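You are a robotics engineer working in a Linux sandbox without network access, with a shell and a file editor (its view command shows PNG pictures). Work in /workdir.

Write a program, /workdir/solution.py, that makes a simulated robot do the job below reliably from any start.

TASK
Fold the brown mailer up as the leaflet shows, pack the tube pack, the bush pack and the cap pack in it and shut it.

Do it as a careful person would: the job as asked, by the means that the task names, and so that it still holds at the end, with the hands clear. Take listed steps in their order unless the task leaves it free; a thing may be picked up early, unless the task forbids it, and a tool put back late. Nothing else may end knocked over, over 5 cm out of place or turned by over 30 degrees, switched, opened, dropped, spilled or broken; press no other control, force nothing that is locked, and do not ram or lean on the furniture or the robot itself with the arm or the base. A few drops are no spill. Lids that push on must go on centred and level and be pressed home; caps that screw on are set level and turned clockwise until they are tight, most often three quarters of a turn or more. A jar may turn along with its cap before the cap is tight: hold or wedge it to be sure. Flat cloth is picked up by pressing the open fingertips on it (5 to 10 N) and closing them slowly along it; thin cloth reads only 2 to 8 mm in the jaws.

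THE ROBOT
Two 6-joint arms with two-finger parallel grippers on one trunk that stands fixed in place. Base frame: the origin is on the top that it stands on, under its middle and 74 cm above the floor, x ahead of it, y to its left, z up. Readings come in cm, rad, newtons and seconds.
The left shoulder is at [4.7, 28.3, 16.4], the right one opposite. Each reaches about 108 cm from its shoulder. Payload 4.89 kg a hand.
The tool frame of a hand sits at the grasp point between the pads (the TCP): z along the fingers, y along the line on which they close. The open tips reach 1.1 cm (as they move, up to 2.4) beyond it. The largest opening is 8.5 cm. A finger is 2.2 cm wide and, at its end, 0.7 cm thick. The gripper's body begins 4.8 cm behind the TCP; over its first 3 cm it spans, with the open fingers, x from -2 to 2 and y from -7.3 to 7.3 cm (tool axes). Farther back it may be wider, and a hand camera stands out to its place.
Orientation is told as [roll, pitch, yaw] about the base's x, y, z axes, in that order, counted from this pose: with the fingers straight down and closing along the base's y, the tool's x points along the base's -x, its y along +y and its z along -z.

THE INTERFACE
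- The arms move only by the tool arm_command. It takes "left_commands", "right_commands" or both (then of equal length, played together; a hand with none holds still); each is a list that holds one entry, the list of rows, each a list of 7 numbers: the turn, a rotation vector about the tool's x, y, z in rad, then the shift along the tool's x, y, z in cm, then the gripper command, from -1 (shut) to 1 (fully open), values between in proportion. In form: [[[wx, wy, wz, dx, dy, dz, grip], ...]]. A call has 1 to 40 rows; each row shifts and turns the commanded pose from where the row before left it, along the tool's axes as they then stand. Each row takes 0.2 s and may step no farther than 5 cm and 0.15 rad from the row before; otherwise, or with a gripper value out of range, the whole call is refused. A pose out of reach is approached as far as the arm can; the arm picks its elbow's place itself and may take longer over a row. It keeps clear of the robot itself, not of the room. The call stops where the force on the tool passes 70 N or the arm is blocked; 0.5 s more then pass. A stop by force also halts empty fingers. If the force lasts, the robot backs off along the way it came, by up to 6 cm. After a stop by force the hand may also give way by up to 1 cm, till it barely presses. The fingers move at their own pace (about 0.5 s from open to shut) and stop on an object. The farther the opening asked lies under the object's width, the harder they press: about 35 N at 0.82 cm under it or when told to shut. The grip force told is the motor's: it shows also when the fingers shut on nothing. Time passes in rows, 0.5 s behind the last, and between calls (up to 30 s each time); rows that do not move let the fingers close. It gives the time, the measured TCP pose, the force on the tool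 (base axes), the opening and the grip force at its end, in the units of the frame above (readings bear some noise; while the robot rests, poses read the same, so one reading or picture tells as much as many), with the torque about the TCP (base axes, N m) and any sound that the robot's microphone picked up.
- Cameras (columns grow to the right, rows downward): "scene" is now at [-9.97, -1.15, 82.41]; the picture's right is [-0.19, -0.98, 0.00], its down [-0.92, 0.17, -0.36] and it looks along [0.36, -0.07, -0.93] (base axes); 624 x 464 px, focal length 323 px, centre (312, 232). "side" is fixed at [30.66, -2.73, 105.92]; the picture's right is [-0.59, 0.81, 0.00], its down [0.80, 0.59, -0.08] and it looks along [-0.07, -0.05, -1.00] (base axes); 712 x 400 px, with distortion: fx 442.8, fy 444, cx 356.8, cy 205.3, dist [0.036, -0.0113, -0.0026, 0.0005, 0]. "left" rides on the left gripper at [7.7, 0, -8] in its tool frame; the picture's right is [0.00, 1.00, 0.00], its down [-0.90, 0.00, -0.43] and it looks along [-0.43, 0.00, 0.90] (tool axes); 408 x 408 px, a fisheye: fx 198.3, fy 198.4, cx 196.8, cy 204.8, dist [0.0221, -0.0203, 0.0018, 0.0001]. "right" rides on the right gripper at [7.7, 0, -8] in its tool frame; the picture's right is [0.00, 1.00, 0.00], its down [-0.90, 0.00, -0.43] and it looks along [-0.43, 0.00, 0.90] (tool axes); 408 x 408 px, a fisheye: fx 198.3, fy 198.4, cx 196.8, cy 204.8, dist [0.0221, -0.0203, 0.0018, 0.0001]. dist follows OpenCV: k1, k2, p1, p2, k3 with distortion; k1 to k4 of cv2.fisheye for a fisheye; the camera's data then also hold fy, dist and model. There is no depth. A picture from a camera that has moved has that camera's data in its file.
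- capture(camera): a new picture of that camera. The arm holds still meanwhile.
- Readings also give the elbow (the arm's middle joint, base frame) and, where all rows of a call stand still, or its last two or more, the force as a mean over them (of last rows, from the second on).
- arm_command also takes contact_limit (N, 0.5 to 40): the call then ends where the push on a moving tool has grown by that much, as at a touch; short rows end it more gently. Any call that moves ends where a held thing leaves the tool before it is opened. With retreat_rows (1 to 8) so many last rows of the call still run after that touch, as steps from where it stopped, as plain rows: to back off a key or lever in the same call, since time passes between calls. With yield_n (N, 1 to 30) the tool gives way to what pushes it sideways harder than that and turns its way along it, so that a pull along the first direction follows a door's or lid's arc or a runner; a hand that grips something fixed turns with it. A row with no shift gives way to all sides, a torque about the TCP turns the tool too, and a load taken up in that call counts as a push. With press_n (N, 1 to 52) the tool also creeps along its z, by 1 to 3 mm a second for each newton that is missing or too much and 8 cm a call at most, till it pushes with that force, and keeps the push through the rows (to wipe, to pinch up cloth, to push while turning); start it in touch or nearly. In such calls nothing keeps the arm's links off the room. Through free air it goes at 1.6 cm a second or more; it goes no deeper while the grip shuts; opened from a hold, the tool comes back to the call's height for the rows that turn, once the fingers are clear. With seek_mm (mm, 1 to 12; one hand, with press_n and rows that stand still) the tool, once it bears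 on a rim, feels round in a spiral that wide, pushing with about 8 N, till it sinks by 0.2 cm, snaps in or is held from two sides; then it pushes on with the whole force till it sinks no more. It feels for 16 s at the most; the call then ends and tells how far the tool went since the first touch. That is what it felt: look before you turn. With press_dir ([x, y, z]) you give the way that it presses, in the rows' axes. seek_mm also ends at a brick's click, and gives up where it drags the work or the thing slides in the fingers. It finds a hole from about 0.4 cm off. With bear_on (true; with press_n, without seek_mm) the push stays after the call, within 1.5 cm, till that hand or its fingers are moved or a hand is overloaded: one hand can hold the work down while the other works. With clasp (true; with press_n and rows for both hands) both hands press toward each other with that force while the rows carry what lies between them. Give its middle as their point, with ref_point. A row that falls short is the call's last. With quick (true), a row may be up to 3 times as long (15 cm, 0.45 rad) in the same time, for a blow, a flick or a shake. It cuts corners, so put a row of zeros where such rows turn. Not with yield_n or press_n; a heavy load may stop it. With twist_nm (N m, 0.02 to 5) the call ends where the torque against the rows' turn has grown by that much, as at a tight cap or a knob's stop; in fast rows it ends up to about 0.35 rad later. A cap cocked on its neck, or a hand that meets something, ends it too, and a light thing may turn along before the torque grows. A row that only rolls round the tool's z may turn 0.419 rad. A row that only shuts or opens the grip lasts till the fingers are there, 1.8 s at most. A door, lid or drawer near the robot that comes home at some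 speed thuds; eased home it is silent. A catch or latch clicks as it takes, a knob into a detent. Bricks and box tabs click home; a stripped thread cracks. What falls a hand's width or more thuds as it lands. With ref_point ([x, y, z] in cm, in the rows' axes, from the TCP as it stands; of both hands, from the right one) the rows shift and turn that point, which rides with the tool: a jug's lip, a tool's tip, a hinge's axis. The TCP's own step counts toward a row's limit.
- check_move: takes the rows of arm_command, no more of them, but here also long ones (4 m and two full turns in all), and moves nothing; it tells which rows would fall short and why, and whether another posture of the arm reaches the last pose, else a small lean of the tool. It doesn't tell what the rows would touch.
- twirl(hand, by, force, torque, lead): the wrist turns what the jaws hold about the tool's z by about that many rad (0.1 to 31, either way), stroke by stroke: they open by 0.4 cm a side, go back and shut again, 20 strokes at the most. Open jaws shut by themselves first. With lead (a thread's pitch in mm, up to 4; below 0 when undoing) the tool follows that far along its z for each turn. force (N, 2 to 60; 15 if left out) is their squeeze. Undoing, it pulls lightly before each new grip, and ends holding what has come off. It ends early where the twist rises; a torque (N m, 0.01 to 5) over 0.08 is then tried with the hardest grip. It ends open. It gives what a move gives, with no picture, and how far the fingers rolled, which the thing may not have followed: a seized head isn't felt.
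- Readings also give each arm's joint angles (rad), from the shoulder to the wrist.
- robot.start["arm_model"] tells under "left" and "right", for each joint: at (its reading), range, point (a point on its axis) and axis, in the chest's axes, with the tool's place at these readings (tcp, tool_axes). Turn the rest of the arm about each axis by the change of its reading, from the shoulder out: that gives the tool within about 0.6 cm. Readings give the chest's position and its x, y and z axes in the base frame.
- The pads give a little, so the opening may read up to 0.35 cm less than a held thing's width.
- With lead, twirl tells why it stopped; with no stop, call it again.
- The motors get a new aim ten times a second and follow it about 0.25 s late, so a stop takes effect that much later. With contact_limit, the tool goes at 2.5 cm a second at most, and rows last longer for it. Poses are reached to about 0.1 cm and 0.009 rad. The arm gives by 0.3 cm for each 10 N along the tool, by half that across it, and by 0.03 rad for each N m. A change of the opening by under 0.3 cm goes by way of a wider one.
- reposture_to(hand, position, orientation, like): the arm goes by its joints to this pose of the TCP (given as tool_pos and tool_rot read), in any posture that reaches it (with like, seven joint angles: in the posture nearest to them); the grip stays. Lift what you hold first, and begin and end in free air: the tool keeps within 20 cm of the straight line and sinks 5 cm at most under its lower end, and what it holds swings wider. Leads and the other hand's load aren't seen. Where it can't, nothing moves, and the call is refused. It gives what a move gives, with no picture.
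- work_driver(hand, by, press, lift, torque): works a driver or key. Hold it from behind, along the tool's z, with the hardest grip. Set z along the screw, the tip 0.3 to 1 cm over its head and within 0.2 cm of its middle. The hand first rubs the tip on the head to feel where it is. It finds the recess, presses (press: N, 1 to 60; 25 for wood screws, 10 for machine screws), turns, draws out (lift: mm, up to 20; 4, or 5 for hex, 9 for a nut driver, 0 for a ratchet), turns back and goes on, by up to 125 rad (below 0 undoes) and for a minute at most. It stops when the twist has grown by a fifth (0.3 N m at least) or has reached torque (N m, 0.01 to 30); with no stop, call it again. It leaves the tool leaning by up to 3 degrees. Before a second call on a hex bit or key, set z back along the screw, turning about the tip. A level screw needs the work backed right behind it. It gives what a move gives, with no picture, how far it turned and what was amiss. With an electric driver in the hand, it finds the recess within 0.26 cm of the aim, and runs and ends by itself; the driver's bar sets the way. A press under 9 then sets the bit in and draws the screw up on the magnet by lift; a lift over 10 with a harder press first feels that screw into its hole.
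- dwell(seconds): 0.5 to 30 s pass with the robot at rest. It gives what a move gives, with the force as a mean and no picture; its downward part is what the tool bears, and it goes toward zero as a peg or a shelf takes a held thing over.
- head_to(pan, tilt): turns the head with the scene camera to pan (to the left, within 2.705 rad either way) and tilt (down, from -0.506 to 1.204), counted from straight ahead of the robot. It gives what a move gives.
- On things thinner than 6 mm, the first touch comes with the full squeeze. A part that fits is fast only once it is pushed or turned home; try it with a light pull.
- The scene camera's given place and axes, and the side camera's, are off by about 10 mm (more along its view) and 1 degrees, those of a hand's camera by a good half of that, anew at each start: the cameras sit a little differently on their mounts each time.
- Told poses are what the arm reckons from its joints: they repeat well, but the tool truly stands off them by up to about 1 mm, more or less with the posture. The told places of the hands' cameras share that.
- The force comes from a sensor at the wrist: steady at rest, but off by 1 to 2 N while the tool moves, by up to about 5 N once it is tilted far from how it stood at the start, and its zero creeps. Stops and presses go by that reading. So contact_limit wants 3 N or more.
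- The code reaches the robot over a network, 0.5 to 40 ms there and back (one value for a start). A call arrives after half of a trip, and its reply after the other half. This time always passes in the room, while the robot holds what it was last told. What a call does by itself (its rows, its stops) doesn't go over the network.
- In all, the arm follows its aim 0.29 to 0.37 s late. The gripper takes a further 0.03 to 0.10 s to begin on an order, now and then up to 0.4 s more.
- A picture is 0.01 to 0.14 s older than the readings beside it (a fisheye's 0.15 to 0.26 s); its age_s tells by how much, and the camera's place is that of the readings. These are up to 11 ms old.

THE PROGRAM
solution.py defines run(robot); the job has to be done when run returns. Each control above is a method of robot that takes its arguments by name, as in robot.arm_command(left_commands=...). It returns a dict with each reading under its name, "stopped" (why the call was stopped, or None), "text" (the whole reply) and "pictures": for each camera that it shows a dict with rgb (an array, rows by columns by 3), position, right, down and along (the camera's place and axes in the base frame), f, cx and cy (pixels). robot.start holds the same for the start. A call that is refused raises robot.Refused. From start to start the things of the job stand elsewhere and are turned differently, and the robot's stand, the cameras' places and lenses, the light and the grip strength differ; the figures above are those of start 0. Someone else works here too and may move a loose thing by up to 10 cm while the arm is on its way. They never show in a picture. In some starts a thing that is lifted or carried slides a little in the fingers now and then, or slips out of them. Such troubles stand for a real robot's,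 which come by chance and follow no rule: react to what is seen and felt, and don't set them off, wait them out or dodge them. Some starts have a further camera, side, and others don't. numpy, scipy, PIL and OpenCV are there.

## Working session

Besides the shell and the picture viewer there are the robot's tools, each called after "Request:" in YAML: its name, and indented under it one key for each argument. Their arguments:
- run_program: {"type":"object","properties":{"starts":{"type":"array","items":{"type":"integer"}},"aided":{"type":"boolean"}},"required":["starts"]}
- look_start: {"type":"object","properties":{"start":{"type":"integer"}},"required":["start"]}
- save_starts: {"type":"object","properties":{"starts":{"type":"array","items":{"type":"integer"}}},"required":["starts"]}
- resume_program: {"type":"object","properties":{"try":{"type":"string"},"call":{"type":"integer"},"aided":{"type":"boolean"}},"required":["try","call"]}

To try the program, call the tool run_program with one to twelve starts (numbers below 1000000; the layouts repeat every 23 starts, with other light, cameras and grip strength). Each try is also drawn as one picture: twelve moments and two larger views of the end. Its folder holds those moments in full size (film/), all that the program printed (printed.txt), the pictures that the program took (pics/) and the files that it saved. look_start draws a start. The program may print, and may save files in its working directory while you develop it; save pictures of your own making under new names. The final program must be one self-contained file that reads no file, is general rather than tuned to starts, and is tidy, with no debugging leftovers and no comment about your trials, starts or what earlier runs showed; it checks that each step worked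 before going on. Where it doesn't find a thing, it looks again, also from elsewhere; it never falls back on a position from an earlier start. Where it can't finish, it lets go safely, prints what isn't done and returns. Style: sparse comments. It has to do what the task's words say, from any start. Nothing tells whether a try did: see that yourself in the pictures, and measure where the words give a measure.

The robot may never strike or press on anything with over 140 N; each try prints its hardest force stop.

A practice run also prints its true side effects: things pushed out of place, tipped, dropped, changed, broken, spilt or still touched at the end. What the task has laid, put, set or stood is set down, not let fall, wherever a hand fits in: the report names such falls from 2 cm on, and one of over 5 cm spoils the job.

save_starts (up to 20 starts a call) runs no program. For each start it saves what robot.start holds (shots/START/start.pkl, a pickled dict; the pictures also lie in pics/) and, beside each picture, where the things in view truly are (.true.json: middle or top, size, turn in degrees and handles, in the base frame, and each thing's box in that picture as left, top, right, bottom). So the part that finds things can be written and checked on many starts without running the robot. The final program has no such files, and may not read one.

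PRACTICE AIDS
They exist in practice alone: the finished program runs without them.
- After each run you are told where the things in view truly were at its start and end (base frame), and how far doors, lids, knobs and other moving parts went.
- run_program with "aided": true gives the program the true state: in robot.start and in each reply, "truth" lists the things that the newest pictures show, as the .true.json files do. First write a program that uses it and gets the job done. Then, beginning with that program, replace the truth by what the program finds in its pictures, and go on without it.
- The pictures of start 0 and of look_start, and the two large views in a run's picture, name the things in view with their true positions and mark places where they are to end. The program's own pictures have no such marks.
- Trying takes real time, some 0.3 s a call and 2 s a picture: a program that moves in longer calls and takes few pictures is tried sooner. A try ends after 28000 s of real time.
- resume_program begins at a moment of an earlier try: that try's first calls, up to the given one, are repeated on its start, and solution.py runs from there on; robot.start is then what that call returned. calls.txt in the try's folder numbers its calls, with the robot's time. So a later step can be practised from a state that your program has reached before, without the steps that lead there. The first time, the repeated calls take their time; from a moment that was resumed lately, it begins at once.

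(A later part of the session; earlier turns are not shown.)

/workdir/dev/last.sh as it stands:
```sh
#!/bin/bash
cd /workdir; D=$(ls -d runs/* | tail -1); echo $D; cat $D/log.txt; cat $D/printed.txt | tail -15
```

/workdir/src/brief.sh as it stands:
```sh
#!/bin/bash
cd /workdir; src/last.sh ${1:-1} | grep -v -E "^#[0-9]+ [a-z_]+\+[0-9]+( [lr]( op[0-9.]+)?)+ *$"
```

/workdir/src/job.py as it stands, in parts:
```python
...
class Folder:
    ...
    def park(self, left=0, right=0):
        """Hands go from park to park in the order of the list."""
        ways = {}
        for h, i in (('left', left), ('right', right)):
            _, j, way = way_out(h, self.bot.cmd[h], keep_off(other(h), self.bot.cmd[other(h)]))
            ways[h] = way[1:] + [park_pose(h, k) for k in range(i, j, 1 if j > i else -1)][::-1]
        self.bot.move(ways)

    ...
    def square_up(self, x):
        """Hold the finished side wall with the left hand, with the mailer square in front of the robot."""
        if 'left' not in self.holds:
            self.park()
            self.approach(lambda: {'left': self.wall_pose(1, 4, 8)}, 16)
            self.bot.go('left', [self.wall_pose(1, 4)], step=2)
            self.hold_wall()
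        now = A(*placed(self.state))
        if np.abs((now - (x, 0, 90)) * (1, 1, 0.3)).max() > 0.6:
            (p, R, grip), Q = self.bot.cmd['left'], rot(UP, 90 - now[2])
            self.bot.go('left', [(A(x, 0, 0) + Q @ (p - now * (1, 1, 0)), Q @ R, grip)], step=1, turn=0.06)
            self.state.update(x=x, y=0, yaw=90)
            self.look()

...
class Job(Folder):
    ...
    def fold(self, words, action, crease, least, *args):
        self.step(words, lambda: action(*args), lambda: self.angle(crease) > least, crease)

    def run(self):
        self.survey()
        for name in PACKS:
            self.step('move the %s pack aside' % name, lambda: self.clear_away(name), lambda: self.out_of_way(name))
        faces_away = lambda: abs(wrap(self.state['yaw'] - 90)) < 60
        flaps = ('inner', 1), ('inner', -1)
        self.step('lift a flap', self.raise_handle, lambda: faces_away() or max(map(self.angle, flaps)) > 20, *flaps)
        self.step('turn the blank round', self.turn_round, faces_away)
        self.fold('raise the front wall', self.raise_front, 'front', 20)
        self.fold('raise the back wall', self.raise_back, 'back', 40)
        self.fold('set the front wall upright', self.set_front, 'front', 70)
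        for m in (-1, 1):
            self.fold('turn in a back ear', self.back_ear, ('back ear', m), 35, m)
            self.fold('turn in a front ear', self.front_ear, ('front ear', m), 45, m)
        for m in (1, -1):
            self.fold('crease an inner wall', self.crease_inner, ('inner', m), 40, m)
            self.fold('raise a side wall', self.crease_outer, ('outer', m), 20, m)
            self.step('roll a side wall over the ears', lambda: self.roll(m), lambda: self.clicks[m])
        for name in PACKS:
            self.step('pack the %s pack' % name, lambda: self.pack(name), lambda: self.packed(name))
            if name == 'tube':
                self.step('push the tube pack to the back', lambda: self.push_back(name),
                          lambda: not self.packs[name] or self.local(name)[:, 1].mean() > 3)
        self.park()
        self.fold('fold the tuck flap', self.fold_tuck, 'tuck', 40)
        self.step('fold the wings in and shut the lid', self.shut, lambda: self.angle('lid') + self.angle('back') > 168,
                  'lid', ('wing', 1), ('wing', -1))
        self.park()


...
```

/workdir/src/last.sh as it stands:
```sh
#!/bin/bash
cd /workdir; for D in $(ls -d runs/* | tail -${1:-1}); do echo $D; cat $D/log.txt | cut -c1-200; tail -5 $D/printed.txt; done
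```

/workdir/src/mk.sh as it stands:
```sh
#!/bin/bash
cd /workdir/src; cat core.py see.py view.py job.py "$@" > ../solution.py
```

Request:
resume_program:
  try: "051_start4"
  call: 340
  aided: true

```text
start 4: the program ran to its end; ended at 655 s after 36 calls; force stops 0; side effects: none; picture: runs/052_start4/film.png
truly, at the start (base frame, cm): brown mailer middle [18.3, -5.5, 0.2], turned 80.0 degrees; tube pack middle [23.2, -55.7, 0.9], turned -28.0 degrees; brown mailer inside top [17.9, -5.4, 0.3], turned 80.0 degrees; bush pack middle [23.4, 31.7, 0.9], turned 175.0 degrees; cap pack middle [28.5, 23.3, 0.9], turned 167.0 degrees; brown mailer right front ear middle [29.3, 5.5, 0.2], turned to -0.0 degrees (shut 90.0, open 0.0); brown mailer right inner wall middle [21.7, 15.0, 0.2], turned to 0.0 degrees (shut 90.0, open 0.0); brown mailer right wall top middle [21.1, 11.5, 0.2], turned to 0.0 degrees (shut 90.0, open 0.0); brown mailer right outer wall middle [20.6, 7.9, 0.2], turned to -0.0 degrees (shut 90.0, open 0.0); brown mailer front wall middle [27.3, -7.0, 0.2], turned to 0.0 degrees (shut 90.0, open 0.0)
truly, at the end (base frame, cm): brown mailer middle [29.4, 1.7, 0.2], turned 91.0 degrees; tube pack middle [25.6, 1.1, 1.2], turned 91.0 degrees; brown mailer inside top [29.0, 1.7, 0.3], turned 91.0 degrees; bush pack middle [30.0, 5.1, 1.2], turned 90.0 degrees; cap pack middle [31.1, -3.4, 1.2], turned 95.0 degrees; brown mailer right wall top middle [29.1, 11.7, 6.7], turned to 87.2 degrees (shut 90.0, open 0.0); brown mailer right front ear middle [32.7, 11.8, 3.5], turned to 89.5 degrees (shut 90.0, open 0.0); brown mailer left wall top middle [29.7, -8.3, 6.7], turned to 88.0 degrees (shut 90.0, open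 0.0); brown mailer right outer wall middle [29.1, 12.0, 3.4], turned to 89.6 degrees (shut 90.0, open 0.0); brown mailer right lid wing middle [29.0, 10.9, 4.2], turned to 88.9 degrees (shut 90.0, open 0.0); brown mailer right inner wall middle [29.2, 11.3, 3.5], turned to 92.3 degrees (shut 90.0, open 0.0); brown mailer left front ear middle [33.2, -8.2, 3.5], turned to 89.5 degrees (shut 90.0, open 0.0); brown mailer right back ear middle [25.8, 11.6, 3.3], turned to 89.5 degrees (shut 90.0, open 0.0); brown mailer left outer wall middle [29.7, -8.7, 3.4], turned to 89.6 degrees (shut 90.0, open 0.0); brown mailer left lid wing middle [29.4, -7.6, 4.2], turned to 88.9 degrees (shut 90.0, open 0.0); brown mailer left inner wall middle [29.6, -8.0, 3.5], turned to 91.5 degrees (shut 90.0, open 0.0)
truly, parts that move: brown mailer right front ear turns from 90 (shut) to 0 (open) degrees: -0 at the start, -0 to 90.2 on the way, 89.5 at the end; brown mailer right inner wall turns from 90 (shut) to 0 (open) degrees: 0 at the start, 0 to 128 on the way, 92.3 at the end; brown mailer right wall top turns from 90 (shut) to 0 (open) degrees: 0 at the start, 0 to 89.9 on the way, 87.2 at the end; brown mailer right outer wall turns from 90 (shut) to 0 (open) degrees: -0 at the start, -0 to 90.4 on the way, 89.6 at the end; brown mailer front wall turns from 90 (shut) to 0 (open) degrees: 0 at the start, 0 to 86 on the way, 84.2 at the end; brown mailer left wall top turns from 90 (shut) to 0 (open) degrees: -0.4 at the start, -0.4 to 93.1 on the way, 88 at the end; brown mailer left outer wall turns from 90 (shut) to 0 (open) degrees: 0 at the start, 0 to 90.4 on the way, 89.6 at the end; brown mailer left inner wall turns from 90 (shut) to 0 (open) degrees: 0.4 at the start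, 0.1 to 143.7 on the way, 91.5 at the end
```

```bash
cd /workdir; src/brief.sh
```

```text
runs/052_start4
#341 park+6 l r @30.1,1.7,92 TU=58 FE+=90 BE+=90 O+=90 T+=88 I+=91 FE-=90 O-=90 T-=90  heard: thud, thud 
== fold the wings in and shut the lid try 0 #341 t=583
#342 withdraw+3 l BE-=90 I-=90   
#347 look 0 q0.77 err -0.29,0.04,-0.1   
   MARGIN fold_wings+16 left 3 4 -1.2 [22.6 18.5 19.4]
#352 look 1 q0.77 err -0.19,-0.01,-0.2   
   MARGIN fold_wings+17 left 0 25 -1.2 [22.6 18.5 19.4]
#353 fold_wings+17 l op0.30 r op0.30 @30.5,1.8,92 LI=4 W+=97 W-=96   
#355 fold_wings+21 l F1,1,7 op0.27 r e0.0,-0.0,0.3 F6,-1,8 op0.27 LI=24 W+=92 W-=92   
#356 leave+1 r F4,-1,2 LI=52 W-=88   
#357 leave+2 r FR=84 BA=89   
#362 look 2 q0.92 err -0.38,-0.29,0.2   
#363 gently+1 r e-0.1,-0.0,0.2 @30.2,1.7,92 TU=75   
#364 leave+1 l W+=88   
#367 gently+1 r F-3,0,4 @29.4,1.7,91 LI=69 TU=98   
#368 gently+1 r F-0,-1,4 LI=91 TU=88   
#375 look 3 q0.90 err -0.22,-0.22,0.1 FE+ 80/90 ?LI=97 ?W+=90 ?W-=90 
DONE t=654
real 151
```

```bash
cd /workdir/src; python3 - <<'EOF'
s=open('job.py').read()
s=s.replace("        self.park()\n        self.fold('fold the tuck flap'","        self.fold('fold the tuck flap'")
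open('job.py','w').write(s)
EOF
./mk.sh dev.py x1.py; python3 fake.py all | grep -v -E "plan|real|time|DONE" | cut -c1-150 | tr '\n' ';'
```

```text
start 0;start 1;   STUCK the cap pack is out of reach;   STUCK the cap pack is out of reach;   STUCK the cap pack is out of reach;   STUCK the cap pack is out of reach;   STUCK the cap pack is out of reach;   STUCK the cap pack is out of reach;   STUCK the cap pack is out of reach;FAILED pack the cap pack;start 2;start 3;start 4;start 5;start 6;start 7;start 8;start 9;   STUCK the arms would meet;start 10;   STUCK the cap pack is out of reach;   STUCK the cap pack is out of reach;   STUCK the cap pack is out of reach;   STUCK the cap pack is out of reach;   STUCK the cap pack is out of reach;   STUCK the cap pack is out of reach;   STUCK the cap pack is out of reach;FAILED pack the cap pack;start 11;   STUCK the tube pack is out of reach;   STUCK the tube pack is out of reach;   STUCK the tube pack is out of reach;   STUCK the tube pack is out of reach;   STUCK the tube pack is out of reach;   STUCK the tube pack is out of reach;   STUCK the tube pack is out of reach;FAILED pack the tube pack;start 12;start 13;start 14;   STUCK the tube pack is out of reach;   STUCK the tube pack is out of reach;   STUCK the tube pack is out of reach;   STUCK the tube pack is out of reach;   STUCK the tube pack is out of reach;   STUCK the tube pack is out of reach;   STUCK the tube pack is out of reach;FAILED pack the tube pack;start 15;   MARGIN grab+2 left 7 16 0.1 [ 40.9 -10.3  13.6];   MARGIN grab+2 right 7 16 0.1 [ 30.9 -17.9  21.6];start 16;start 17;start 18;start 19;start 20;start 21;   MARGIN set_down+3 left 6 7 0.2 [31.8 25.1  2.5];   MARGIN set_down+6 left 0 7 0.2 [31.8 25.1  2.5];start 22;
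```

Request:
run_program:
  starts: [230,231,232,233,235,236,237,238,239,240,241,246]
  aided: true

```text
start 230: the program ran to its end; ended at 695 s after 403 calls; force stops 1, the hardest at 70 N; side effects: none; picture: runs/053_start230/film.png
truly, at the start (base frame, cm): brown mailer middle [27.7, -2.8, 0.2], turned 96.0 degrees; tube pack middle [18.3, -35.0, 0.9], turned 138.0 degrees; brown mailer inside top [27.3, -2.9, 0.3], turned 96.0 degrees; bush pack middle [11.9, 20.2, 0.9], turned 90.0 degrees; cap pack middle [3.0, 26.4, 0.9], turned 66.0 degrees; brown mailer left front ear middle [37.9, -14.5, 0.2], turned to -0.0 degrees (shut 90.0, open 0.0); brown mailer right front ear middle [35.5, 10.6, 0.2], turned to -0.0 degrees (shut 90.0, open 0.0)
truly, at the end (base frame, cm): brown mailer middle [29.6, -0.1, 0.2], turned 88.0 degrees; tube pack middle [25.7, -0.2, 1.2], turned -92.0 degrees; brown mailer inside top [29.2, -0.1, 0.3], turned 88.0 degrees; bush pack middle [30.9, 3.9, 1.2], turned -90.0 degrees; cap pack middle [30.8, -4.7, 1.2], turned 87.0 degrees; brown mailer right wall top middle [29.9, 9.9, 6.7], turned to 84.7 degrees (shut 90.0, open 0.0); brown mailer left wall top middle [29.3, -10.1, 6.7], turned to 87.8 degrees (shut 90.0, open 0.0); brown mailer left front ear middle [32.9, -10.2, 3.5], turned to 89.5 degrees (shut 90.0, open 0.0); brown mailer right front ear middle [33.5, 9.8, 3.5], turned to 89.5 degrees (shut 90.0, open 0.0); brown mailer right outer wall middle [29.9, 10.3, 3.4], turned to 89.6 degrees (shut 90.0, open 0.0); brown mailer left outer wall middle [29.3, -10.4, 3.4], turned to 89.5 degrees (shut 90.0, open 0.0); brown mailer right lid wing middle [29.5, 9.2, 4.1], turned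 to 88.5 degrees (shut 90.0, open 0.0); brown mailer left lid wing middle [28.9, -9.3, 4.1], turned to 89.0 degrees (shut 90.0, open 0.0); brown mailer right inner wall middle [29.9, 9.6, 3.5], turned to 95.2 degrees (shut 90.0, open 0.0); brown mailer left inner wall middle [29.3, -9.7, 3.5], turned to 91.6 degrees (shut 90.0, open 0.0); brown mailer right back ear middle [26.5, 10.0, 3.4], turned to 89.5 degrees (shut 90.0, open 0.0)
truly, parts that move: brown mailer left front ear turns from 90 (shut) to 0 (open) degrees: -0 at the start, -23.5 to 146.6 on the way, 89.5 at the end; brown mailer right front ear turns from 90 (shut) to 0 (open) degrees: -0 at the start, -23.5 to 150.4 on the way, 89.5 at the end; brown mailer left outer wall turns from 90 (shut) to 0 (open) degrees: -0 at the start, -2 to 90.5 on the way, 89.5 at the end; brown mailer left wall top turns from 90 (shut) to 0 (open) degrees: 0 at the start, -0.3 to 90.5 on the way, 87.8 at the end; brown mailer right inner wall turns from 90 (shut) to 0 (open) degrees: 0 at the start, 0 to 144.6 on the way, 95.2 at the end; brown mailer right wall top turns from 90 (shut) to 0 (open) degrees: 0 at the start, -0.2 to 93 on the way, 84.7 at the end; brown mailer left inner wall turns from 90 (shut) to 0 (open) degrees: 0 at the start, 0 to 141.3 on the way, 91.6 at the end; brown mailer right outer wall turns from 90 (shut) to 0 (open) degrees: -0 at the start, -0.1 to 90.6 on the way, 89.6 at the end

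start 231: the program ran to its end; ended at 590 s after 344 calls; force stops 0; side effects: none; picture: runs/053_start231/film.png
truly, at the start (base frame, cm): brown mailer middle [30.1, 3.5, 0.2], turned 100.0 degrees; tube pack middle [22.3, -37.5, 0.9], turned 138.0 degrees; brown mailer inside top [29.7, 3.4, 0.3], turned 100.0 degrees; bush pack middle [24.1, 33.8, 0.9], turned 41.0 degrees; cap pack middle [6.8, 28.3, 0.9], turned 148.0 degrees; brown mailer left front ear middle [41.1, -7.4, 0.2], turned to -0.0 degrees (shut 90.0, open 0.0); brown mailer front wall middle [39.1, 5.0, 0.2], turned to -0.0 degrees (shut 90.0, open 0.0); brown mailer left outer wall middle [32.4, -9.9, 0.2], turned to -0.0 degrees (shut 90.0, open 0.0); brown mailer left wall top middle [33.0, -13.4, 0.2], turned to 0.0 degrees (shut 90.0, open 0.0); brown mailer left inner wall middle [33.6, -16.9, 0.2], turned to 0.0 degrees (shut 90.0, open 0.0); brown mailer right front ear middle [36.8, 17.5, 0.2], turned to -0.0 degrees (shut 90.0, open 0.0); brown mailer left back ear middle [23.3, -10.5, 0.2], turned to 0.0 degrees (shut 90.0, open 0.0)
truly, at the end (base frame, cm): brown mailer middle [29.5, -0.1, 0.2], turned 86.0 degrees; tube pack middle [25.5, -0.1, 1.2], turned 86.0 degrees; brown mailer inside top [29.1, -0.1, 0.3], turned 86.0 degrees; bush pack middle [31.1, 4.1, 1.2], turned 88.0 degrees; cap pack middle [30.6, -4.3, 1.2], turned -94.0 degrees; brown mailer right wall top middle [30.2, 9.9, 6.7], turned to 84.6 degrees (shut 90.0, open 0.0); brown mailer left wall top middle [28.9, -10.1, 6.7], turned to 87.5 degrees (shut 90.0, open 0.0); brown mailer left front ear middle [32.5, -10.3, 3.5], turned to 89.5 degrees (shut 90.0, open 0.0);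 brown mailer right front ear middle [33.8, 9.7, 3.5], turned to 89.5 degrees (shut 90.0, open 0.0); brown mailer right outer wall middle [30.2, 10.2, 3.4], turned to 89.6 degrees (shut 90.0, open 0.0); brown mailer left outer wall middle [28.8, -10.4, 3.4], turned to 89.5 degrees (shut 90.0, open 0.0); brown mailer right lid wing middle [29.6, 9.2, 4.1], turned to 88.9 degrees (shut 90.0, open 0.0); brown mailer right inner wall middle [30.1, 9.5, 3.5], turned to 94.9 degrees (shut 90.0, open 0.0); brown mailer left lid wing middle [28.4, -9.3, 4.1], turned to 89.0 degrees (shut 90.0, open 0.0); brown mailer left inner wall middle [28.9, -9.7, 3.5], turned to 91.9 degrees (shut 90.0, open 0.0); brown mailer right back ear middle [26.7, 10.1, 3.4], turned to 89.5 degrees (shut 90.0, open 0.0)
truly, parts that move: brown mailer left front ear turns from 90 (shut) to 0 (open) degrees: -0 at the start, -24.6 to 147.8 on the way, 89.5 at the end; brown mailer front wall turns from 90 (shut) to 0 (open) degrees: -0 at the start, -16.7 to 147 on the way, 84.1 at the end; brown mailer left outer wall turns from 90 (shut) to 0 (open) degrees: -0 at the start, -1.9 to 90.4 on the way, 89.5 at the end; brown mailer left wall top turns from 90 (shut) to 0 (open) degrees: 0 at the start, -0.2 to 90.5 on the way, 87.5 at the end; brown mailer left inner wall turns from 90 (shut) to 0 (open) degrees: 0 at the start, 0 to 143 on the way, 91.9 at the end; brown mailer right front ear turns from 90 (shut) to 0 (open) degrees: -0 at the start, -27.7 to 148.3 on the way, 89.5 at the end; brown mailer left back ear turns from 90 (shut) to 0 (open) degrees: 0 at the start, -0.2 to 129.7 on the way, 89.5 at the end; brown mailer right outer wall turns from 90 (shut) to 0 (open) degrees: -0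 at the start, -0 to 91.4 on the way, 89.6 at the end

start 232: the program ran to its end; ended at 498 s after 329 calls; force stops 5, the hardest at 83 N; side effects: none; picture: runs/053_start232/film.png
truly, at the start (base frame, cm): brown mailer middle [18.8, 1.1, 0.2], turned 69.0 degrees; tube pack middle [25.7, -44.9, 0.9], turned -99.0 degrees; brown mailer inside top [18.4, 1.2, 0.3], turned 69.0 degrees; bush pack middle [22.3, 28.7, 0.9], turned -87.0 degrees; cap pack middle [5.8, 28.8, 0.9], turned -68.0 degrees; brown mailer front wall middle [27.3, -2.2, 0.2], turned to 0.0 degrees (shut 90.0, open 0.0); brown mailer right front ear middle [31.7, 9.6, 0.2], turned to -0.0 degrees (shut 90.0, open 0.0); brown mailer left front ear middle [22.7, -13.9, 0.2], turned to -0.0 degrees (shut 90.0, open 0.0)
truly, at the end (base frame, cm): brown mailer middle [58.4, -6.5, -56.8], turned 30.0 degrees; tube pack middle [25.7, -44.9, 0.9], turned -99.0 degrees; brown mailer inside top [58.7, -6.8, -56.8], turned 30.0 degrees; bush pack middle [31.8, 34.6, 0.9], turned -90.0 degrees; cap pack middle [5.8, 28.8, 0.9], turned -68.0 degrees
truly, parts that move: brown mailer front wall turns from 90 (shut) to 0 (open) degrees: 0 at the start, -16.6 to 144 on the way, 84.1 at the end; brown mailer right front ear turns from 90 (shut) to 0 (open) degrees: -0 at the start, -26.2 to 151.1 on the way, 86.6 at the end; brown mailer left front ear turns from 90 (shut) to 0 (open) degrees: -0 at the start, -17 to 146.8 on the way, 84.1 at the end; brown mailer right wall top turns from 90 (shut) to 0 (open) degrees: 0 at the start, -0.4 to 90.3 on the way, 36.1 at the end; brown mailer right inner wall turns from 90 (shut) to 0 (open) degrees: 0 at the start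, 0 to 142.1 on the way, 74.7 at the end; brown mailer right outer wall turns from 90 (shut) to 0 (open) degrees: -0 at the start, -0.1 to 90.6 on the way, 56.8 at the end; brown mailer right back ear turns from 90 (shut) to 0 (open) degrees: 0 at the start, 0 to 129.5 on the way, 78.8 at the end; brown mailer left outer wall turns from 90 (shut) to 0 (open) degrees: -0 at the start, -1.7 to 6.4 on the way, 6.2 at the end

start 233: the program ran to its end; ended at 615 s after 347 calls; force stops 0; side effects: none; picture: runs/053_start233/film.png
truly, at the start (base frame, cm): brown mailer middle [23.0, -5.2, 0.2], turned 72.0 degrees; tube pack middle [27.6, -39.1, 0.9], turned 12.0 degrees; brown mailer inside top [22.7, -5.1, 0.3], turned 72.0 degrees; bush pack middle [6.7, 19.9, 0.9], turned 172.0 degrees; cap pack middle [23.2, 27.8, 0.9], turned 78.0 degrees; brown mailer left front ear middle [27.6, -20.0, 0.2], turned to -0.0 degrees (shut 90.0, open 0.0); brown mailer front wall middle [31.7, -8.1, 0.2], turned to 0.0 degrees (shut 90.0, open 0.0); brown mailer right front ear middle [35.6, 4.0, 0.2], turned to -0.0 degrees (shut 90.0, open 0.0); brown mailer right inner wall middle [29.5, 14.5, 0.2], turned to 0.0 degrees (shut 90.0, open 0.0); brown mailer right wall top middle [28.4, 11.1, 0.2], turned to 0.0 degrees (shut 90.0, open 0.0); brown mailer right outer wall middle [27.3, 7.7, 0.2], turned to -0.0 degrees (shut 90.0, open 0.0); brown mailer left outer wall middle [18.8, -18.1, 0.2], turned to -0.0 degrees (shut 90.0, open 0.0); brown mailer left wall top middle [17.6, -21.5, 0.2], turned to 0.0 degrees (shut 90.0, open 0.0); brown mailer left inner wall middle [16.5, -24.8, 0.2], turned to 0.0 degrees (shut 90.0, open 0.0)
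truly, at the end (base frame, cm): brown mailer middle [30.0, 0.0, 0.2], turned 86.0 degrees; tube pack middle [25.9, 0.4, 1.2], turned -94.0 degrees; brown mailer inside top [29.6, 0.0, 0.3], turned 86.0 degrees; bush pack middle [31.2, 4.0, 1.2], turned 86.0 degrees; cap pack middle [30.9, -4.4, 1.2], turned 86.0 degrees; brown mailer right wall top middle [30.7, 9.9, 6.7], turned to 84.8 degrees (shut 90.0, open 0.0); brown mailer left wall top middle [29.2, -10.0, 6.7], turned to 87.0 degrees (shut 90.0, open 0.0); brown mailer left front ear middle [32.8, -10.3, 3.5], turned to 89.5 degrees (shut 90.0, open 0.0); brown mailer right front ear middle [34.3, 9.7, 3.5], turned to 89.5 degrees (shut 90.0, open 0.0); brown mailer right outer wall middle [30.7, 10.3, 3.4], turned to 89.6 degrees (shut 90.0, open 0.0); brown mailer right lid wing middle [30.1, 9.2, 4.2], turned to 88.9 degrees (shut 90.0, open 0.0); brown mailer right inner wall middle [30.7, 9.6, 3.5], turned to 94.6 degrees (shut 90.0, open 0.0); brown mailer left outer wall middle [29.2, -10.4, 3.4], turned to 89.5 degrees (shut 90.0, open 0.0); brown mailer left lid wing middle [28.8, -9.2, 4.2], turned to 89.0 degrees (shut 90.0, open 0.0); brown mailer left inner wall middle [29.2, -9.7, 3.5], turned to 92.4 degrees (shut 90.0, open 0.0); brown mailer right back ear middle [27.3, 10.2, 3.4], turned to 89.5 degrees (shut 90.0, open 0.0)
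truly, parts that move: brown mailer left front ear turns from 90 (shut) to 0 (open) degrees: -0 at the start, -24.1 to 151.7 on the way, 89.5 at the end; brown mailer front wall turns from 90 (shut) to 0 (open) degrees: 0 at the start, -17.9 to 146.8 on the way, 84 at the end; brown mailer right front ear turns from 90 (shut) to 0 (open) degrees: -0 at the start, -24.4 to 149.4 on the way, 89.5 at the end; brown mailer right inner wall turns from 90 (shut) to 0 (open) degrees: 0 at the start, 0 to 142.3 on the way, 94.6 at the end; brown mailer right wall top turns from 90 (shut) to 0 (open) degrees: 0 at the start, -0.1 to 91.4 on the way, 84.8 at the end; brown mailer right outer wall turns from 90 (shut) to 0 (open) degrees: -0 at the start, -2.2 to 90.4 on the way, 89.6 at the end; brown mailer left outer wall turns from 90 (shut) to 0 (open) degrees: -0 at the start, -0 to 90.4 on the way, 89.5 at the end; brown mailer left wall top turns from 90 (shut) to 0 (open) degrees: 0 at the start, -0.3 to 91 on the way, 87 at the end

start 235: the program ran to its end; ended at 660 s after 404 calls; force stops 0; side effects: none; picture: runs/053_start235/film.png
truly, at the start (base frame, cm): brown mailer middle [20.0, 15.0, 0.2], turned 97.0 degrees; tube pack middle [22.0, -27.3, 0.9], turned 20.0 degrees; brown mailer inside top [19.6, 14.9, 0.3], turned 97.0 degrees; bush pack middle [24.9, 40.5, 0.9], turned 151.0 degrees; cap pack middle [33.9, 32.2, 0.9], turned -157.0 degrees; brown mailer left front ear middle [30.4, 3.5, 0.2], turned to -0.0 degrees (shut 90.0, open 0.0); brown mailer front wall middle [29.1, 16.0, 0.2], turned to 0.0 degrees (shut 90.0, open 0.0); brown mailer left outer wall middle [21.6, 1.5, 0.2], turned to -0.0 degrees (shut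 90.0, open 0.0); brown mailer left wall top middle [22.0, -2.1, 0.2], turned to 0.0 degrees (shut 90.0, open 0.0); brown mailer left inner wall middle [22.4, -5.6, 0.2], turned to 0.0 degrees (shut 90.0, open 0.0); brown mailer right front ear middle [27.5, 28.6, 0.2], turned to -0.0 degrees (shut 90.0, open 0.0); brown mailer left back ear middle [12.5, 1.4, 0.2], turned to 0.0 degrees (shut 90.0, open 0.0); brown mailer back wall middle [10.9, 13.9, 0.2], turned to -0.0 degrees (shut 90.0, open 0.0); brown mailer right inner wall middle [17.6, 35.5, 0.2], turned to 0.0 degrees (shut 90.0, open 0.0); brown mailer right outer wall middle [18.4, 28.5, 0.2], turned to -0.0 degrees (shut 90.0, open 0.0); brown mailer right wall top middle [18.0, 32.0, 0.2], turned to 0.0 degrees (shut 90.0, open 0.0)
truly, at the end (base frame, cm): brown mailer middle [30.1, 0.2, 0.2], turned 89.0 degrees; brown mailer inside top [29.7, 0.3, 0.3], turned 89.0 degrees; bush pack middle [31.1, -3.8, 1.2], turned 89.0 degrees; cap pack middle [31.4, 4.7, 1.2], turned -89.0 degrees; brown mailer right wall top middle [30.2, 10.3, 6.7], turned to 83.9 degrees (shut 90.0, open 0.0); brown mailer left wall top middle [29.9, -9.8, 6.7], turned to 87.2 degrees (shut 90.0, open 0.0); brown mailer right front ear middle [33.8, 10.2, 3.5], turned to 89.5 degrees (shut 90.0, open 0.0); brown mailer left front ear middle [33.5, -9.8, 3.5], turned to 89.5 degrees (shut 90.0, open 0.0); brown mailer right outer wall middle [30.2, 10.6, 3.4], turned to 89.6 degrees (shut 90.0, open 0.0); brown mailer right lid wing middle [29.9, 9.5, 4.2], turned to 89.0 degrees (shut 90.0, open 0.0); brown mailer right inner wall middle [30.2, 9.9, 3.5], turned to 95.5 degrees (shut 90.0, open 0.0); brown mailer left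 outer wall middle [29.9, -10.1, 3.4], turned to 89.6 degrees (shut 90.0, open 0.0); brown mailer left lid wing middle [29.6, -9.0, 4.3], turned to 88.9 degrees (shut 90.0, open 0.0); brown mailer left inner wall middle [29.9, -9.4, 3.5], turned to 92.2 degrees (shut 90.0, open 0.0); brown mailer left back ear middle [26.5, -9.7, 3.4], turned to 89.5 degrees (shut 90.0, open 0.0); brown mailer lid middle [29.7, 0.3, 6.7], turned to 91.8 degrees (shut 90.0, open 0.0)
truly, parts that move: brown mailer left front ear turns from 90 (shut) to 0 (open) degrees: -0 at the start, -24.7 to 151.7 on the way, 89.5 at the end; brown mailer front wall turns from 90 (shut) to 0 (open) degrees: 0 at the start, -17.8 to 146.9 on the way, 84 at the end; brown mailer left outer wall turns from 90 (shut) to 0 (open) degrees: -0 at the start, -1.8 to 90.6 on the way, 89.6 at the end; brown mailer left wall top turns from 90 (shut) to 0 (open) degrees: 0 at the start, -0.4 to 91.2 on the way, 87.2 at the end; brown mailer left inner wall turns from 90 (shut) to 0 (open) degrees: 0 at the start, 0 to 143.1 on the way, 92.2 at the end; brown mailer right front ear turns from 90 (shut) to 0 (open) degrees: -0 at the start, -28.1 to 149.7 on the way, 89.5 at the end; brown mailer left back ear turns from 90 (shut) to 0 (open) degrees: 0 at the start, -0.3 to 132 on the way, 89.5 at the end; brown mailer back wall turns from 90 (shut) to 0 (open) degrees: -0 at the start, -0 to 137.1 on the way, 88 at the end

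start 236: the program ran to its end; ended at 534 s after 304 calls; force stops 0; side effects: none; picture: runs/053_start236/film.png
truly, at the start (base frame, cm): brown mailer middle [21.3, 1.4, 0.2], turned 117.0 degrees; tube pack middle [15.3, -29.5, 0.9], turned 170.0 degrees; brown mailer inside top [20.9, 1.2, 0.3], turned 117.0 degrees; bush pack middle [27.5, 36.5, 0.9], turned 176.0 degrees; cap pack middle [17.1, 36.2, 0.9], turned 58.0 degrees; brown mailer left front ear middle [35.1, -5.7, 0.2], turned to -0.0 degrees (shut 90.0, open 0.0); brown mailer left inner wall middle [30.8, -17.0, 0.2], turned to 0.0 degrees (shut 90.0, open 0.0); brown mailer left wall top middle [29.2, -13.9, 0.2], turned to 0.0 degrees (shut 90.0, open 0.0); brown mailer front wall middle [29.4, 5.6, 0.2], turned to 0.0 degrees (shut 90.0, open 0.0); brown mailer left outer wall middle [27.5, -10.7, 0.2], turned to -0.0 degrees (shut 90.0, open 0.0)
truly, at the end (base frame, cm): brown mailer middle [19.6, 2.3, 0.2], turned 92.0 degrees; tube pack middle [22.6, 0.9, 1.2], turned 94.0 degrees; brown mailer inside top [19.2, 2.3, 0.3], turned 92.0 degrees; bush pack middle [27.5, 36.5, 0.9], turned 176.0 degrees; cap pack middle [17.1, 36.2, 0.9], turned 58.0 degrees; brown mailer right lid wing middle [13.0, 13.7, 12.4], turned to 0.3 degrees (shut 90.0, open 0.0); brown mailer right wall top middle [19.3, 12.3, 6.7], turned to 84.7 degrees (shut 90.0, open 0.0); brown mailer right front ear middle [22.5, 12.4, 3.2], turned to 89.5 degrees (shut 90.0, open 0.0); brown mailer left lid wing middle [16.0, -7.7, 12.3], turned to 73.7 degrees (shut 90.0, open 0.0); brown mailer right outer wall middle [19.3, 12.7, 3.4], turned to 89.6 degrees (shut 90.0, open 0.0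); brown mailer left wall top middle [19.9, -7.7, 6.6], turned to 91.5 degrees (shut 90.0, open 0.0); brown mailer right inner wall middle [19.3, 12.0, 3.5], turned to 94.7 degrees (shut 90.0, open 0.0); brown mailer left front ear middle [23.1, -7.6, 3.2], turned to 89.5 degrees (shut 90.0, open 0.0); brown mailer tuck flap middle [13.9, 2.1, 21.0], turned to 1.1 degrees (shut 90.0, open 0.0); brown mailer left outer wall middle [19.9, -8.0, 3.4], turned to 89.6 degrees (shut 90.0, open 0.0); brown mailer right back ear middle [15.7, 12.2, 3.5], turned to 89.5 degrees (shut 90.0, open 0.0)
truly, parts that move: brown mailer left front ear turns from 90 (shut) to 0 (open) degrees: -0 at the start, -14.7 to 151.7 on the way, 89.5 at the end; brown mailer left inner wall turns from 90 (shut) to 0 (open) degrees: 0 at the start, 0 to 142.5 on the way, 87.8 at the end; brown mailer left wall top turns from 90 (shut) to 0 (open) degrees: 0 at the start, -3.3 to 91.8 on the way, 91.5 at the end; brown mailer front wall turns from 90 (shut) to 0 (open) degrees: 0 at the start, -17.4 to 143.3 on the way, 91.1 at the end; brown mailer left outer wall turns from 90 (shut) to 0 (open) degrees: -0 at the start, -4.3 to 90.4 on the way, 89.6 at the end; brown mailer right front ear turns from 90 (shut) to 0 (open) degrees: -0 at the start, -25.7 to 150.3 on the way, 89.5 at the end; brown mailer left back ear turns from 90 (shut) to 0 (open) degrees: 0 at the start, 0 to 132.2 on the way, 89.5 at the end; brown mailer right outer wall turns from 90 (shut) to 0 (open) degrees: -0 at the start, -2.2 to 92.4 on the way, 89.6 at the end

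start 237: the program ran to its end; ended at 662 s after 371 calls; force stops 0; side effects: none; picture: runs/053_start237/film.png
truly, at the start (base frame, cm): brown mailer middle [18.9, -4.8, 0.2], turned 104.0 degrees; tube pack middle [20.3, -44.9, 0.9], turned -119.0 degrees; brown mailer inside top [18.5, -4.9, 0.3], turned 104.0 degrees; bush pack middle [18.7, 25.1, 0.9], turned 15.0 degrees; cap pack middle [5.9, 22.8, 0.9], turned -15.0 degrees
truly, at the end (base frame, cm): brown mailer middle [30.1, 0.3, 0.2], turned 89.0 degrees; tube pack middle [26.3, 0.5, 1.2], turned 89.0 degrees; brown mailer inside top [29.7, 0.3, 0.3], turned 89.0 degrees; bush pack middle [31.2, 4.8, 1.2], turned 90.0 degrees; cap pack middle [31.3, -3.5, 1.2], turned -90.0 degrees; brown mailer right wall top middle [30.3, 10.3, 6.7], turned to 87.4 degrees (shut 90.0, open 0.0); brown mailer left wall top middle [29.9, -9.8, 6.7], turned to 89.3 degrees (shut 90.0, open 0.0); brown mailer right front ear middle [33.9, 10.2, 3.5], turned to 89.5 degrees (shut 90.0, open 0.0); brown mailer left front ear middle [33.5, -9.8, 3.5], turned to 89.5 degrees (shut 90.0, open 0.0); brown mailer right outer wall middle [30.3, 10.6, 3.4], turned to 89.6 degrees (shut 90.0, open 0.0); brown mailer right lid wing middle [29.9, 9.5, 4.1], turned to 88.8 degrees (shut 90.0, open 0.0); brown mailer left outer wall middle [29.9, -10.1, 3.4], turned to 89.6 degrees (shut 90.0, open 0.0); brown mailer right inner wall middle [30.3, 9.9, 3.5], turned to 92.2 degrees (shut 90.0, open 0.0); brown mailer left lid wing middle [29.5, -9.0, 4.1], turned to 88.4 degrees (shut 90.0, open 0.0); brown mailer left inner wall middle [29.9, -9.4, 3.5], turned to 90.7 degrees (shut 90.0, open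 0.0); brown mailer right back ear middle [26.9, 10.3, 3.4], turned to 89.5 degrees (shut 90.0, open 0.0)
truly, parts that move: brown mailer left front ear turns from 90 (shut) to 0 (open) degrees: -0 at the start, -23.3 to 149 on the way, 89.5 at the end; brown mailer left outer wall turns from 90 (shut) to 0 (open) degrees: -0 at the start, -0 to 90.4 on the way, 89.6 at the end; brown mailer left wall top turns from 90 (shut) to 0 (open) degrees: 0 at the start, -0.3 to 92.6 on the way, 89.3 at the end; brown mailer right front ear turns from 90 (shut) to 0 (open) degrees: -0 at the start, -27.3 to 148.8 on the way, 89.5 at the end; brown mailer left inner wall turns from 90 (shut) to 0 (open) degrees: 0 at the start, 0 to 144.1 on the way, 90.7 at the end; brown mailer front wall turns from 90 (shut) to 0 (open) degrees: 0 at the start, -16.3 to 146.5 on the way, 84.3 at the end; brown mailer right wall top turns from 90 (shut) to 0 (open) degrees: 0 at the start, -0.2 to 93.6 on the way, 87.4 at the end; brown mailer right inner wall turns from 90 (shut) to 0 (open) degrees: 0 at the start, 0 to 142.4 on the way, 92.2 at the end

start 238: the program ran to its end; ended at 443 s after 269 calls; force stops 0; side effects: none; picture: runs/053_start238/film.png
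truly, at the start (base frame, cm): brown mailer middle [19.0, 3.9, 0.2], turned 115.0 degrees; tube pack middle [22.8, -44.2, 0.9], turned 91.0 degrees; brown mailer inside top [18.6, 3.7, 0.3], turned 115.0 degrees; bush pack middle [26.5, 30.3, 0.9], turned -159.0 degrees; cap pack middle [14.6, 31.8, 0.9], turned 155.0 degrees; brown mailer left front ear middle [32.6, -3.6, 0.2], turned to -0.0 degrees (shut 90.0, open 0.0); brown mailer left inner wall middle [27.9, -14.8, 0.2], turned to 0.0 degrees (shut 90.0, open 0.0); brown mailer left wall top middle [26.4, -11.6, 0.2], turned to 0.0 degrees (shut 90.0, open 0.0); brown mailer right front ear middle [21.7, 19.2, 0.2], turned to -0.0 degrees (shut 90.0, open 0.0); brown mailer left outer wall middle [24.8, -8.4, 0.2], turned to -0.0 degrees (shut 90.0, open 0.0); brown mailer front wall middle [27.2, 7.8, 0.2], turned to 0.0 degrees (shut 90.0, open 0.0)
truly, at the end (base frame, cm): brown mailer middle [29.2, 0.1, 0.2], turned 90.0 degrees; tube pack middle [22.8, -44.2, 0.9], turned 91.0 degrees; brown mailer inside top [28.8, 0.1, 0.3], turned 90.0 degrees; bush pack middle [31.8, 34.5, 0.9], turned 90.0 degrees; cap pack middle [14.6, 31.8, 0.9], turned 155.0 degrees; brown mailer right lid wing middle [22.3, 11.7, 12.4], turned to 0.6 degrees (shut 90.0, open 0.0); brown mailer left lid wing middle [22.2, -11.5, 12.4], turned to 0.1 degrees (shut 90.0, open 0.0); brown mailer right wall top middle [29.3, 10.1, 6.7], turned to 87.7 degrees (shut 90.0, open 0.0); brown mailer left wall top middle [29.2, -10.0, 6.7], turned to 89.5 degrees (shut 90.0, open 0.0); brown mailer right front ear middle [32.9, 10.1, 3.5], turned to 89.5 degrees (shut 90.0, open 0.0); brown mailer left front ear middle [32.8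, -10.0, 3.5], turned to 89.5 degrees (shut 90.0, open 0.0); brown mailer right outer wall middle [29.3, 10.4, 3.4], turned to 89.5 degrees (shut 90.0, open 0.0); brown mailer left outer wall middle [29.2, -10.3, 3.4], turned to 89.5 degrees (shut 90.0, open 0.0); brown mailer right inner wall middle [29.3, 9.7, 3.5], turned to 91.6 degrees (shut 90.0, open 0.0); brown mailer left inner wall middle [29.2, -9.6, 3.5], turned to 89.8 degrees (shut 90.0, open 0.0); brown mailer tuck flap middle [21.6, 0.1, 21.0], turned to 1.4 degrees (shut 90.0, open 0.0)
truly, parts that move: brown mailer left front ear turns from 90 (shut) to 0 (open) degrees: -0 at the start, -20 to 147.8 on the way, 89.5 at the end; brown mailer left inner wall turns from 90 (shut) to 0 (open) degrees: 0 at the start, 0 to 144.1 on the way, 89.8 at the end; brown mailer left wall top turns from 90 (shut) to 0 (open) degrees: 0 at the start, -0.3 to 91.2 on the way, 89.5 at the end; brown mailer right front ear turns from 90 (shut) to 0 (open) degrees: -0 at the start, -24.5 to 151.1 on the way, 89.5 at the end; brown mailer left outer wall turns from 90 (shut) to 0 (open) degrees: -0 at the start, -1.9 to 90.5 on the way, 89.5 at the end; brown mailer front wall turns from 90 (shut) to 0 (open) degrees: 0 at the start, -17.1 to 145.2 on the way, 84.6 at the end; brown mailer left back ear turns from 90 (shut) to 0 (open) degrees: 0 at the start, -0.2 to 129.3 on the way, 89.5 at the end; brown mailer right outer wall turns from 90 (shut) to 0 (open) degrees: -0 at the start, -0.1 to 90.4 on the way, 89.5 at the end

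start 239: the program ran to its end; ended at 662 s after 408 calls; force stops 0; side effects: mailer right side is still touched; mailer right inner is still touched; mailer leaflet is still touched; picture: runs/053_start239/film.png
truly, at the start (base frame, cm): brown mailer middle [20.9, 6.8, 0.2], turned -125.0 degrees; tube pack middle [25.8, 37.5, 0.9], turned -92.0 degrees; brown mailer inside top [21.2, 6.5, 0.3], turned -125.0 degrees; bush pack middle [9.9, -20.8, 0.9], turned -33.0 degrees; cap pack middle [17.2, -33.4, 0.9], turned 121.0 degrees; leaflet middle [55.8, 9.5, 13.3], turned -75.0 degrees; supply carton middle [63.5, -41.0, 5.0], turned -94.0 degrees; brown mailer left inner wall middle [32.9, 23.7, 0.2], turned to 0.0 degrees (shut 90.0, open 0.0); brown mailer left wall top middle [30.8, 20.8, 0.2], turned to 0.0 degrees (shut 90.0, open 0.0); brown mailer left back ear middle [35.6, 11.9, 0.2], turned to 0.0 degrees (shut 90.0, open 0.0); brown mailer left outer wall middle [28.8, 17.9, 0.2], turned to -0.0 degrees (shut 90.0, open 0.0); brown mailer left lid wing middle [42.5, 5.7, 0.2], turned to 0.0 degrees (shut 90.0, open 0.0); brown mailer tuck flap middle [42.8, -8.7, 0.2], turned to -0.0 degrees (shut 90.0, open 0.0); brown mailer left front ear middle [20.8, 22.3, 0.2], turned to -0.0 degrees (shut 90.0, open 0.0); brown mailer back wall middle [28.4, 1.5, 0.2], turned to -0.0 degrees (shut 90.0, open 0.0); brown mailer lid middle [35.7, -3.7, 0.2], turned to -0.0 degrees (shut 90.0, open 0.0)
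truly, at the end (base frame, cm): brown mailer middle [29.5, 0.0, 0.2], turned 88.0 degrees; tube pack middle [25.4, 0.0, 1.2], turned -92.0 degrees; brown mailer inside top [29.1, 0.0, 0.3], turned 88.0 degrees; bush pack middle [30.6, 4.3, 1.2], turned -91.0 degrees; cap pack middle [30.4, -4.4, 1.2], turned 86.0 degrees; brown mailer right wall top middle [29.8, 10.0, 6.7], turned to 87.8 degrees (shut 90.0, open 0.0); brown mailer right inner wall middle [29.8, 9.7, 3.5], turned to 92.7 degrees (shut 90.0, open 0.0); brown mailer right outer wall middle [29.8, 10.4, 3.4], turned to 89.7 degrees (shut 90.0, open 0.0); brown mailer right front ear middle [33.4, 9.9, 3.5], turned to 89.5 degrees (shut 90.0, open 0.0); brown mailer right back ear middle [26.3, 10.1, 3.5], turned to 89.5 degrees (shut 90.0, open 0.0); brown mailer tuck flap middle [24.3, 0.2, 19.9], turned to 53.9 degrees (shut 90.0, open 0.0); brown mailer lid middle [22.6, 0.2, 12.4], turned to 1.2 degrees (shut 90.0, open 0.0); brown mailer right lid wing middle [23.0, 11.9, 12.4], turned to 0.6 degrees (shut 90.0, open 0.0); brown mailer front wall middle [35.7, -0.2, 3.4], turned to 84.1 degrees (shut 90.0, open 0.0); brown mailer left lid wing middle [22.2, -11.4, 12.4], turned to 0.2 degrees (shut 90.0, open 0.0); brown mailer back wall middle [23.3, 0.2, 3.4], turned to 84.5 degrees (shut 90.0, open 0.0)
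truly, parts that move: brown mailer left inner wall turns from 90 (shut) to 0 (open) degrees: 0 at the start, 0 to 142.7 on the way, 90.1 at the end; brown mailer left wall top turns from 90 (shut) to 0 (open) degrees: 0 at the start, -4.8 to 91.3 on the way, 89.2 at the end; brown mailer left back ear turns from 90 (shut) to 0 (open) degrees: 0 at the start, -0.2 to 129 on the way, 89.5 at the end; brown mailer left outer wall turns from 90 (shut) to 0 (open) degrees: -0 at the start, -4 to 90.5 on the way, 89.5 at the end; brown mailer left lid wing turns from 90 (shut) to 0 (open) degrees: 0 at the start, 0 to 0.2 on the way, 0.2 at the end; brown mailer tuck flap turns from 90 (shut) to 0 (open) degrees: -0 at the start, -0 to 106.5 on the way, 53.9 at the end; brown mailer left front ear turns from 90 (shut) to 0 (open) degrees: -0 at the start, -19.9 to 147.3 on the way, 89.5 at the end; brown mailer back wall turns from 90 (shut) to 0 (open) degrees: -0 at the start, -0.1 to 136.9 on the way, 84.5 at the end

start 240: the program ran to its end; ended at 576 s after 351 calls; force stops 1, the hardest at 70 N; side effects: none; picture: runs/053_start240/film.png
truly, at the start (base frame, cm): brown mailer middle [15.6, -1.0, 0.2], turned 70.0 degrees; tube pack middle [0.4, -27.2, 0.9], turned 123.0 degrees; brown mailer inside top [15.2, -0.9, 0.3], turned 70.0 degrees; bush pack middle [20.8, 31.3, 0.9], turned -6.0 degrees; cap pack middle [0.2, 29.1, 0.9], turned 9.0 degrees; brown mailer right front ear middle [28.4, 7.7, 0.2], turned to -0.0 degrees (shut 90.0, open 0.0); brown mailer front wall middle [24.2, -4.2, 0.2], turned to 0.0 degrees (shut 90.0, open 0.0); brown mailer right outer wall middle [20.3, 11.7, 0.2], turned to -0.0 degrees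 (shut 90.0, open 0.0); brown mailer right wall top middle [21.6, 15.1, 0.2], turned to 0.0 degrees (shut 90.0, open 0.0); brown mailer right inner wall middle [22.8, 18.4, 0.2], turned to 0.0 degrees (shut 90.0, open 0.0); brown mailer left front ear middle [19.7, -16.0, 0.2], turned to -0.0 degrees (shut 90.0, open 0.0)
truly, at the end (base frame, cm): brown mailer middle [29.4, 0.4, 0.2], turned 88.0 degrees; tube pack middle [25.4, 0.2, 1.2], turned -92.0 degrees; brown mailer inside top [29.0, 0.4, 0.3], turned 88.0 degrees; bush pack middle [30.3, 5.0, 1.2], turned -91.0 degrees; cap pack middle [0.2, 29.1, 0.9], turned 9.0 degrees; brown mailer right lid wing middle [22.7, 12.2, 12.4], turned to 0.1 degrees (shut 90.0, open 0.0); brown mailer left lid wing middle [22.1, -11.0, 12.4], turned to 0.7 degrees (shut 90.0, open 0.0); brown mailer right wall top middle [29.7, 10.4, 6.7], turned to 88.9 degrees (shut 90.0, open 0.0); brown mailer left wall top middle [29.1, -9.6, 6.7], turned to 90.6 degrees (shut 90.0, open 0.0); brown mailer right front ear middle [33.3, 10.3, 3.5], turned to 89.5 degrees (shut 90.0, open 0.0); brown mailer right outer wall middle [29.7, 10.7, 3.4], turned to 89.5 degrees (shut 90.0, open 0.0); brown mailer left front ear middle [32.7, -9.7, 3.5], turned to 89.7 degrees (shut 90.0, open 0.0); brown mailer right inner wall middle [29.7, 10.0, 3.5], turned to 90.5 degrees (shut 90.0, open 0.0); brown mailer left outer wall middle [29.1, -10.0, 3.4], turned to 89.5 degrees (shut 90.0, open 0.0); brown mailer tuck flap middle [21.6, 0.6, 20.9], turned to 0.8 degrees (shut 90.0, open 0.0); brown mailer right back ear middle [26.2, 10.5, 3.5], turned to 89.5 degrees (shut 90.0, open 0.0)
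truly, parts that move: brown mailer right front ear turns from 90 (shut) to 0 (open) degrees: -0 at the start, -24.4 to 150.6 on the way, 89.5 at the end; brown mailer front wall turns from 90 (shut) to 0 (open) degrees: 0 at the start, -18.7 to 146.9 on the way, 84.3 at the end; brown mailer right outer wall turns from 90 (shut) to 0 (open) degrees: -0 at the start, -2 to 90.5 on the way, 89.5 at the end; brown mailer right wall top turns from 90 (shut) to 0 (open) degrees: 0 at the start, -0.4 to 94.1 on the way, 88.9 at the end; brown mailer right inner wall turns from 90 (shut) to 0 (open) degrees: 0 at the start, 0 to 143.9 on the way, 90.5 at the end; brown mailer left front ear turns from 90 (shut) to 0 (open) degrees: -0 at the start, -24.4 to 148.6 on the way, 89.7 at the end; brown mailer right back ear turns from 90 (shut) to 0 (open) degrees: 0 at the start, -0.4 to 128.2 on the way, 89.5 at the end; brown mailer left outer wall turns from 90 (shut) to 0 (open) degrees: -0 at the start, -0 to 90.5 on the way, 89.5 at the end

start 241: the program ran to its end; ended at 422 s after 252 calls; force stops 0; side effects: none; picture: runs/053_start241/film.png
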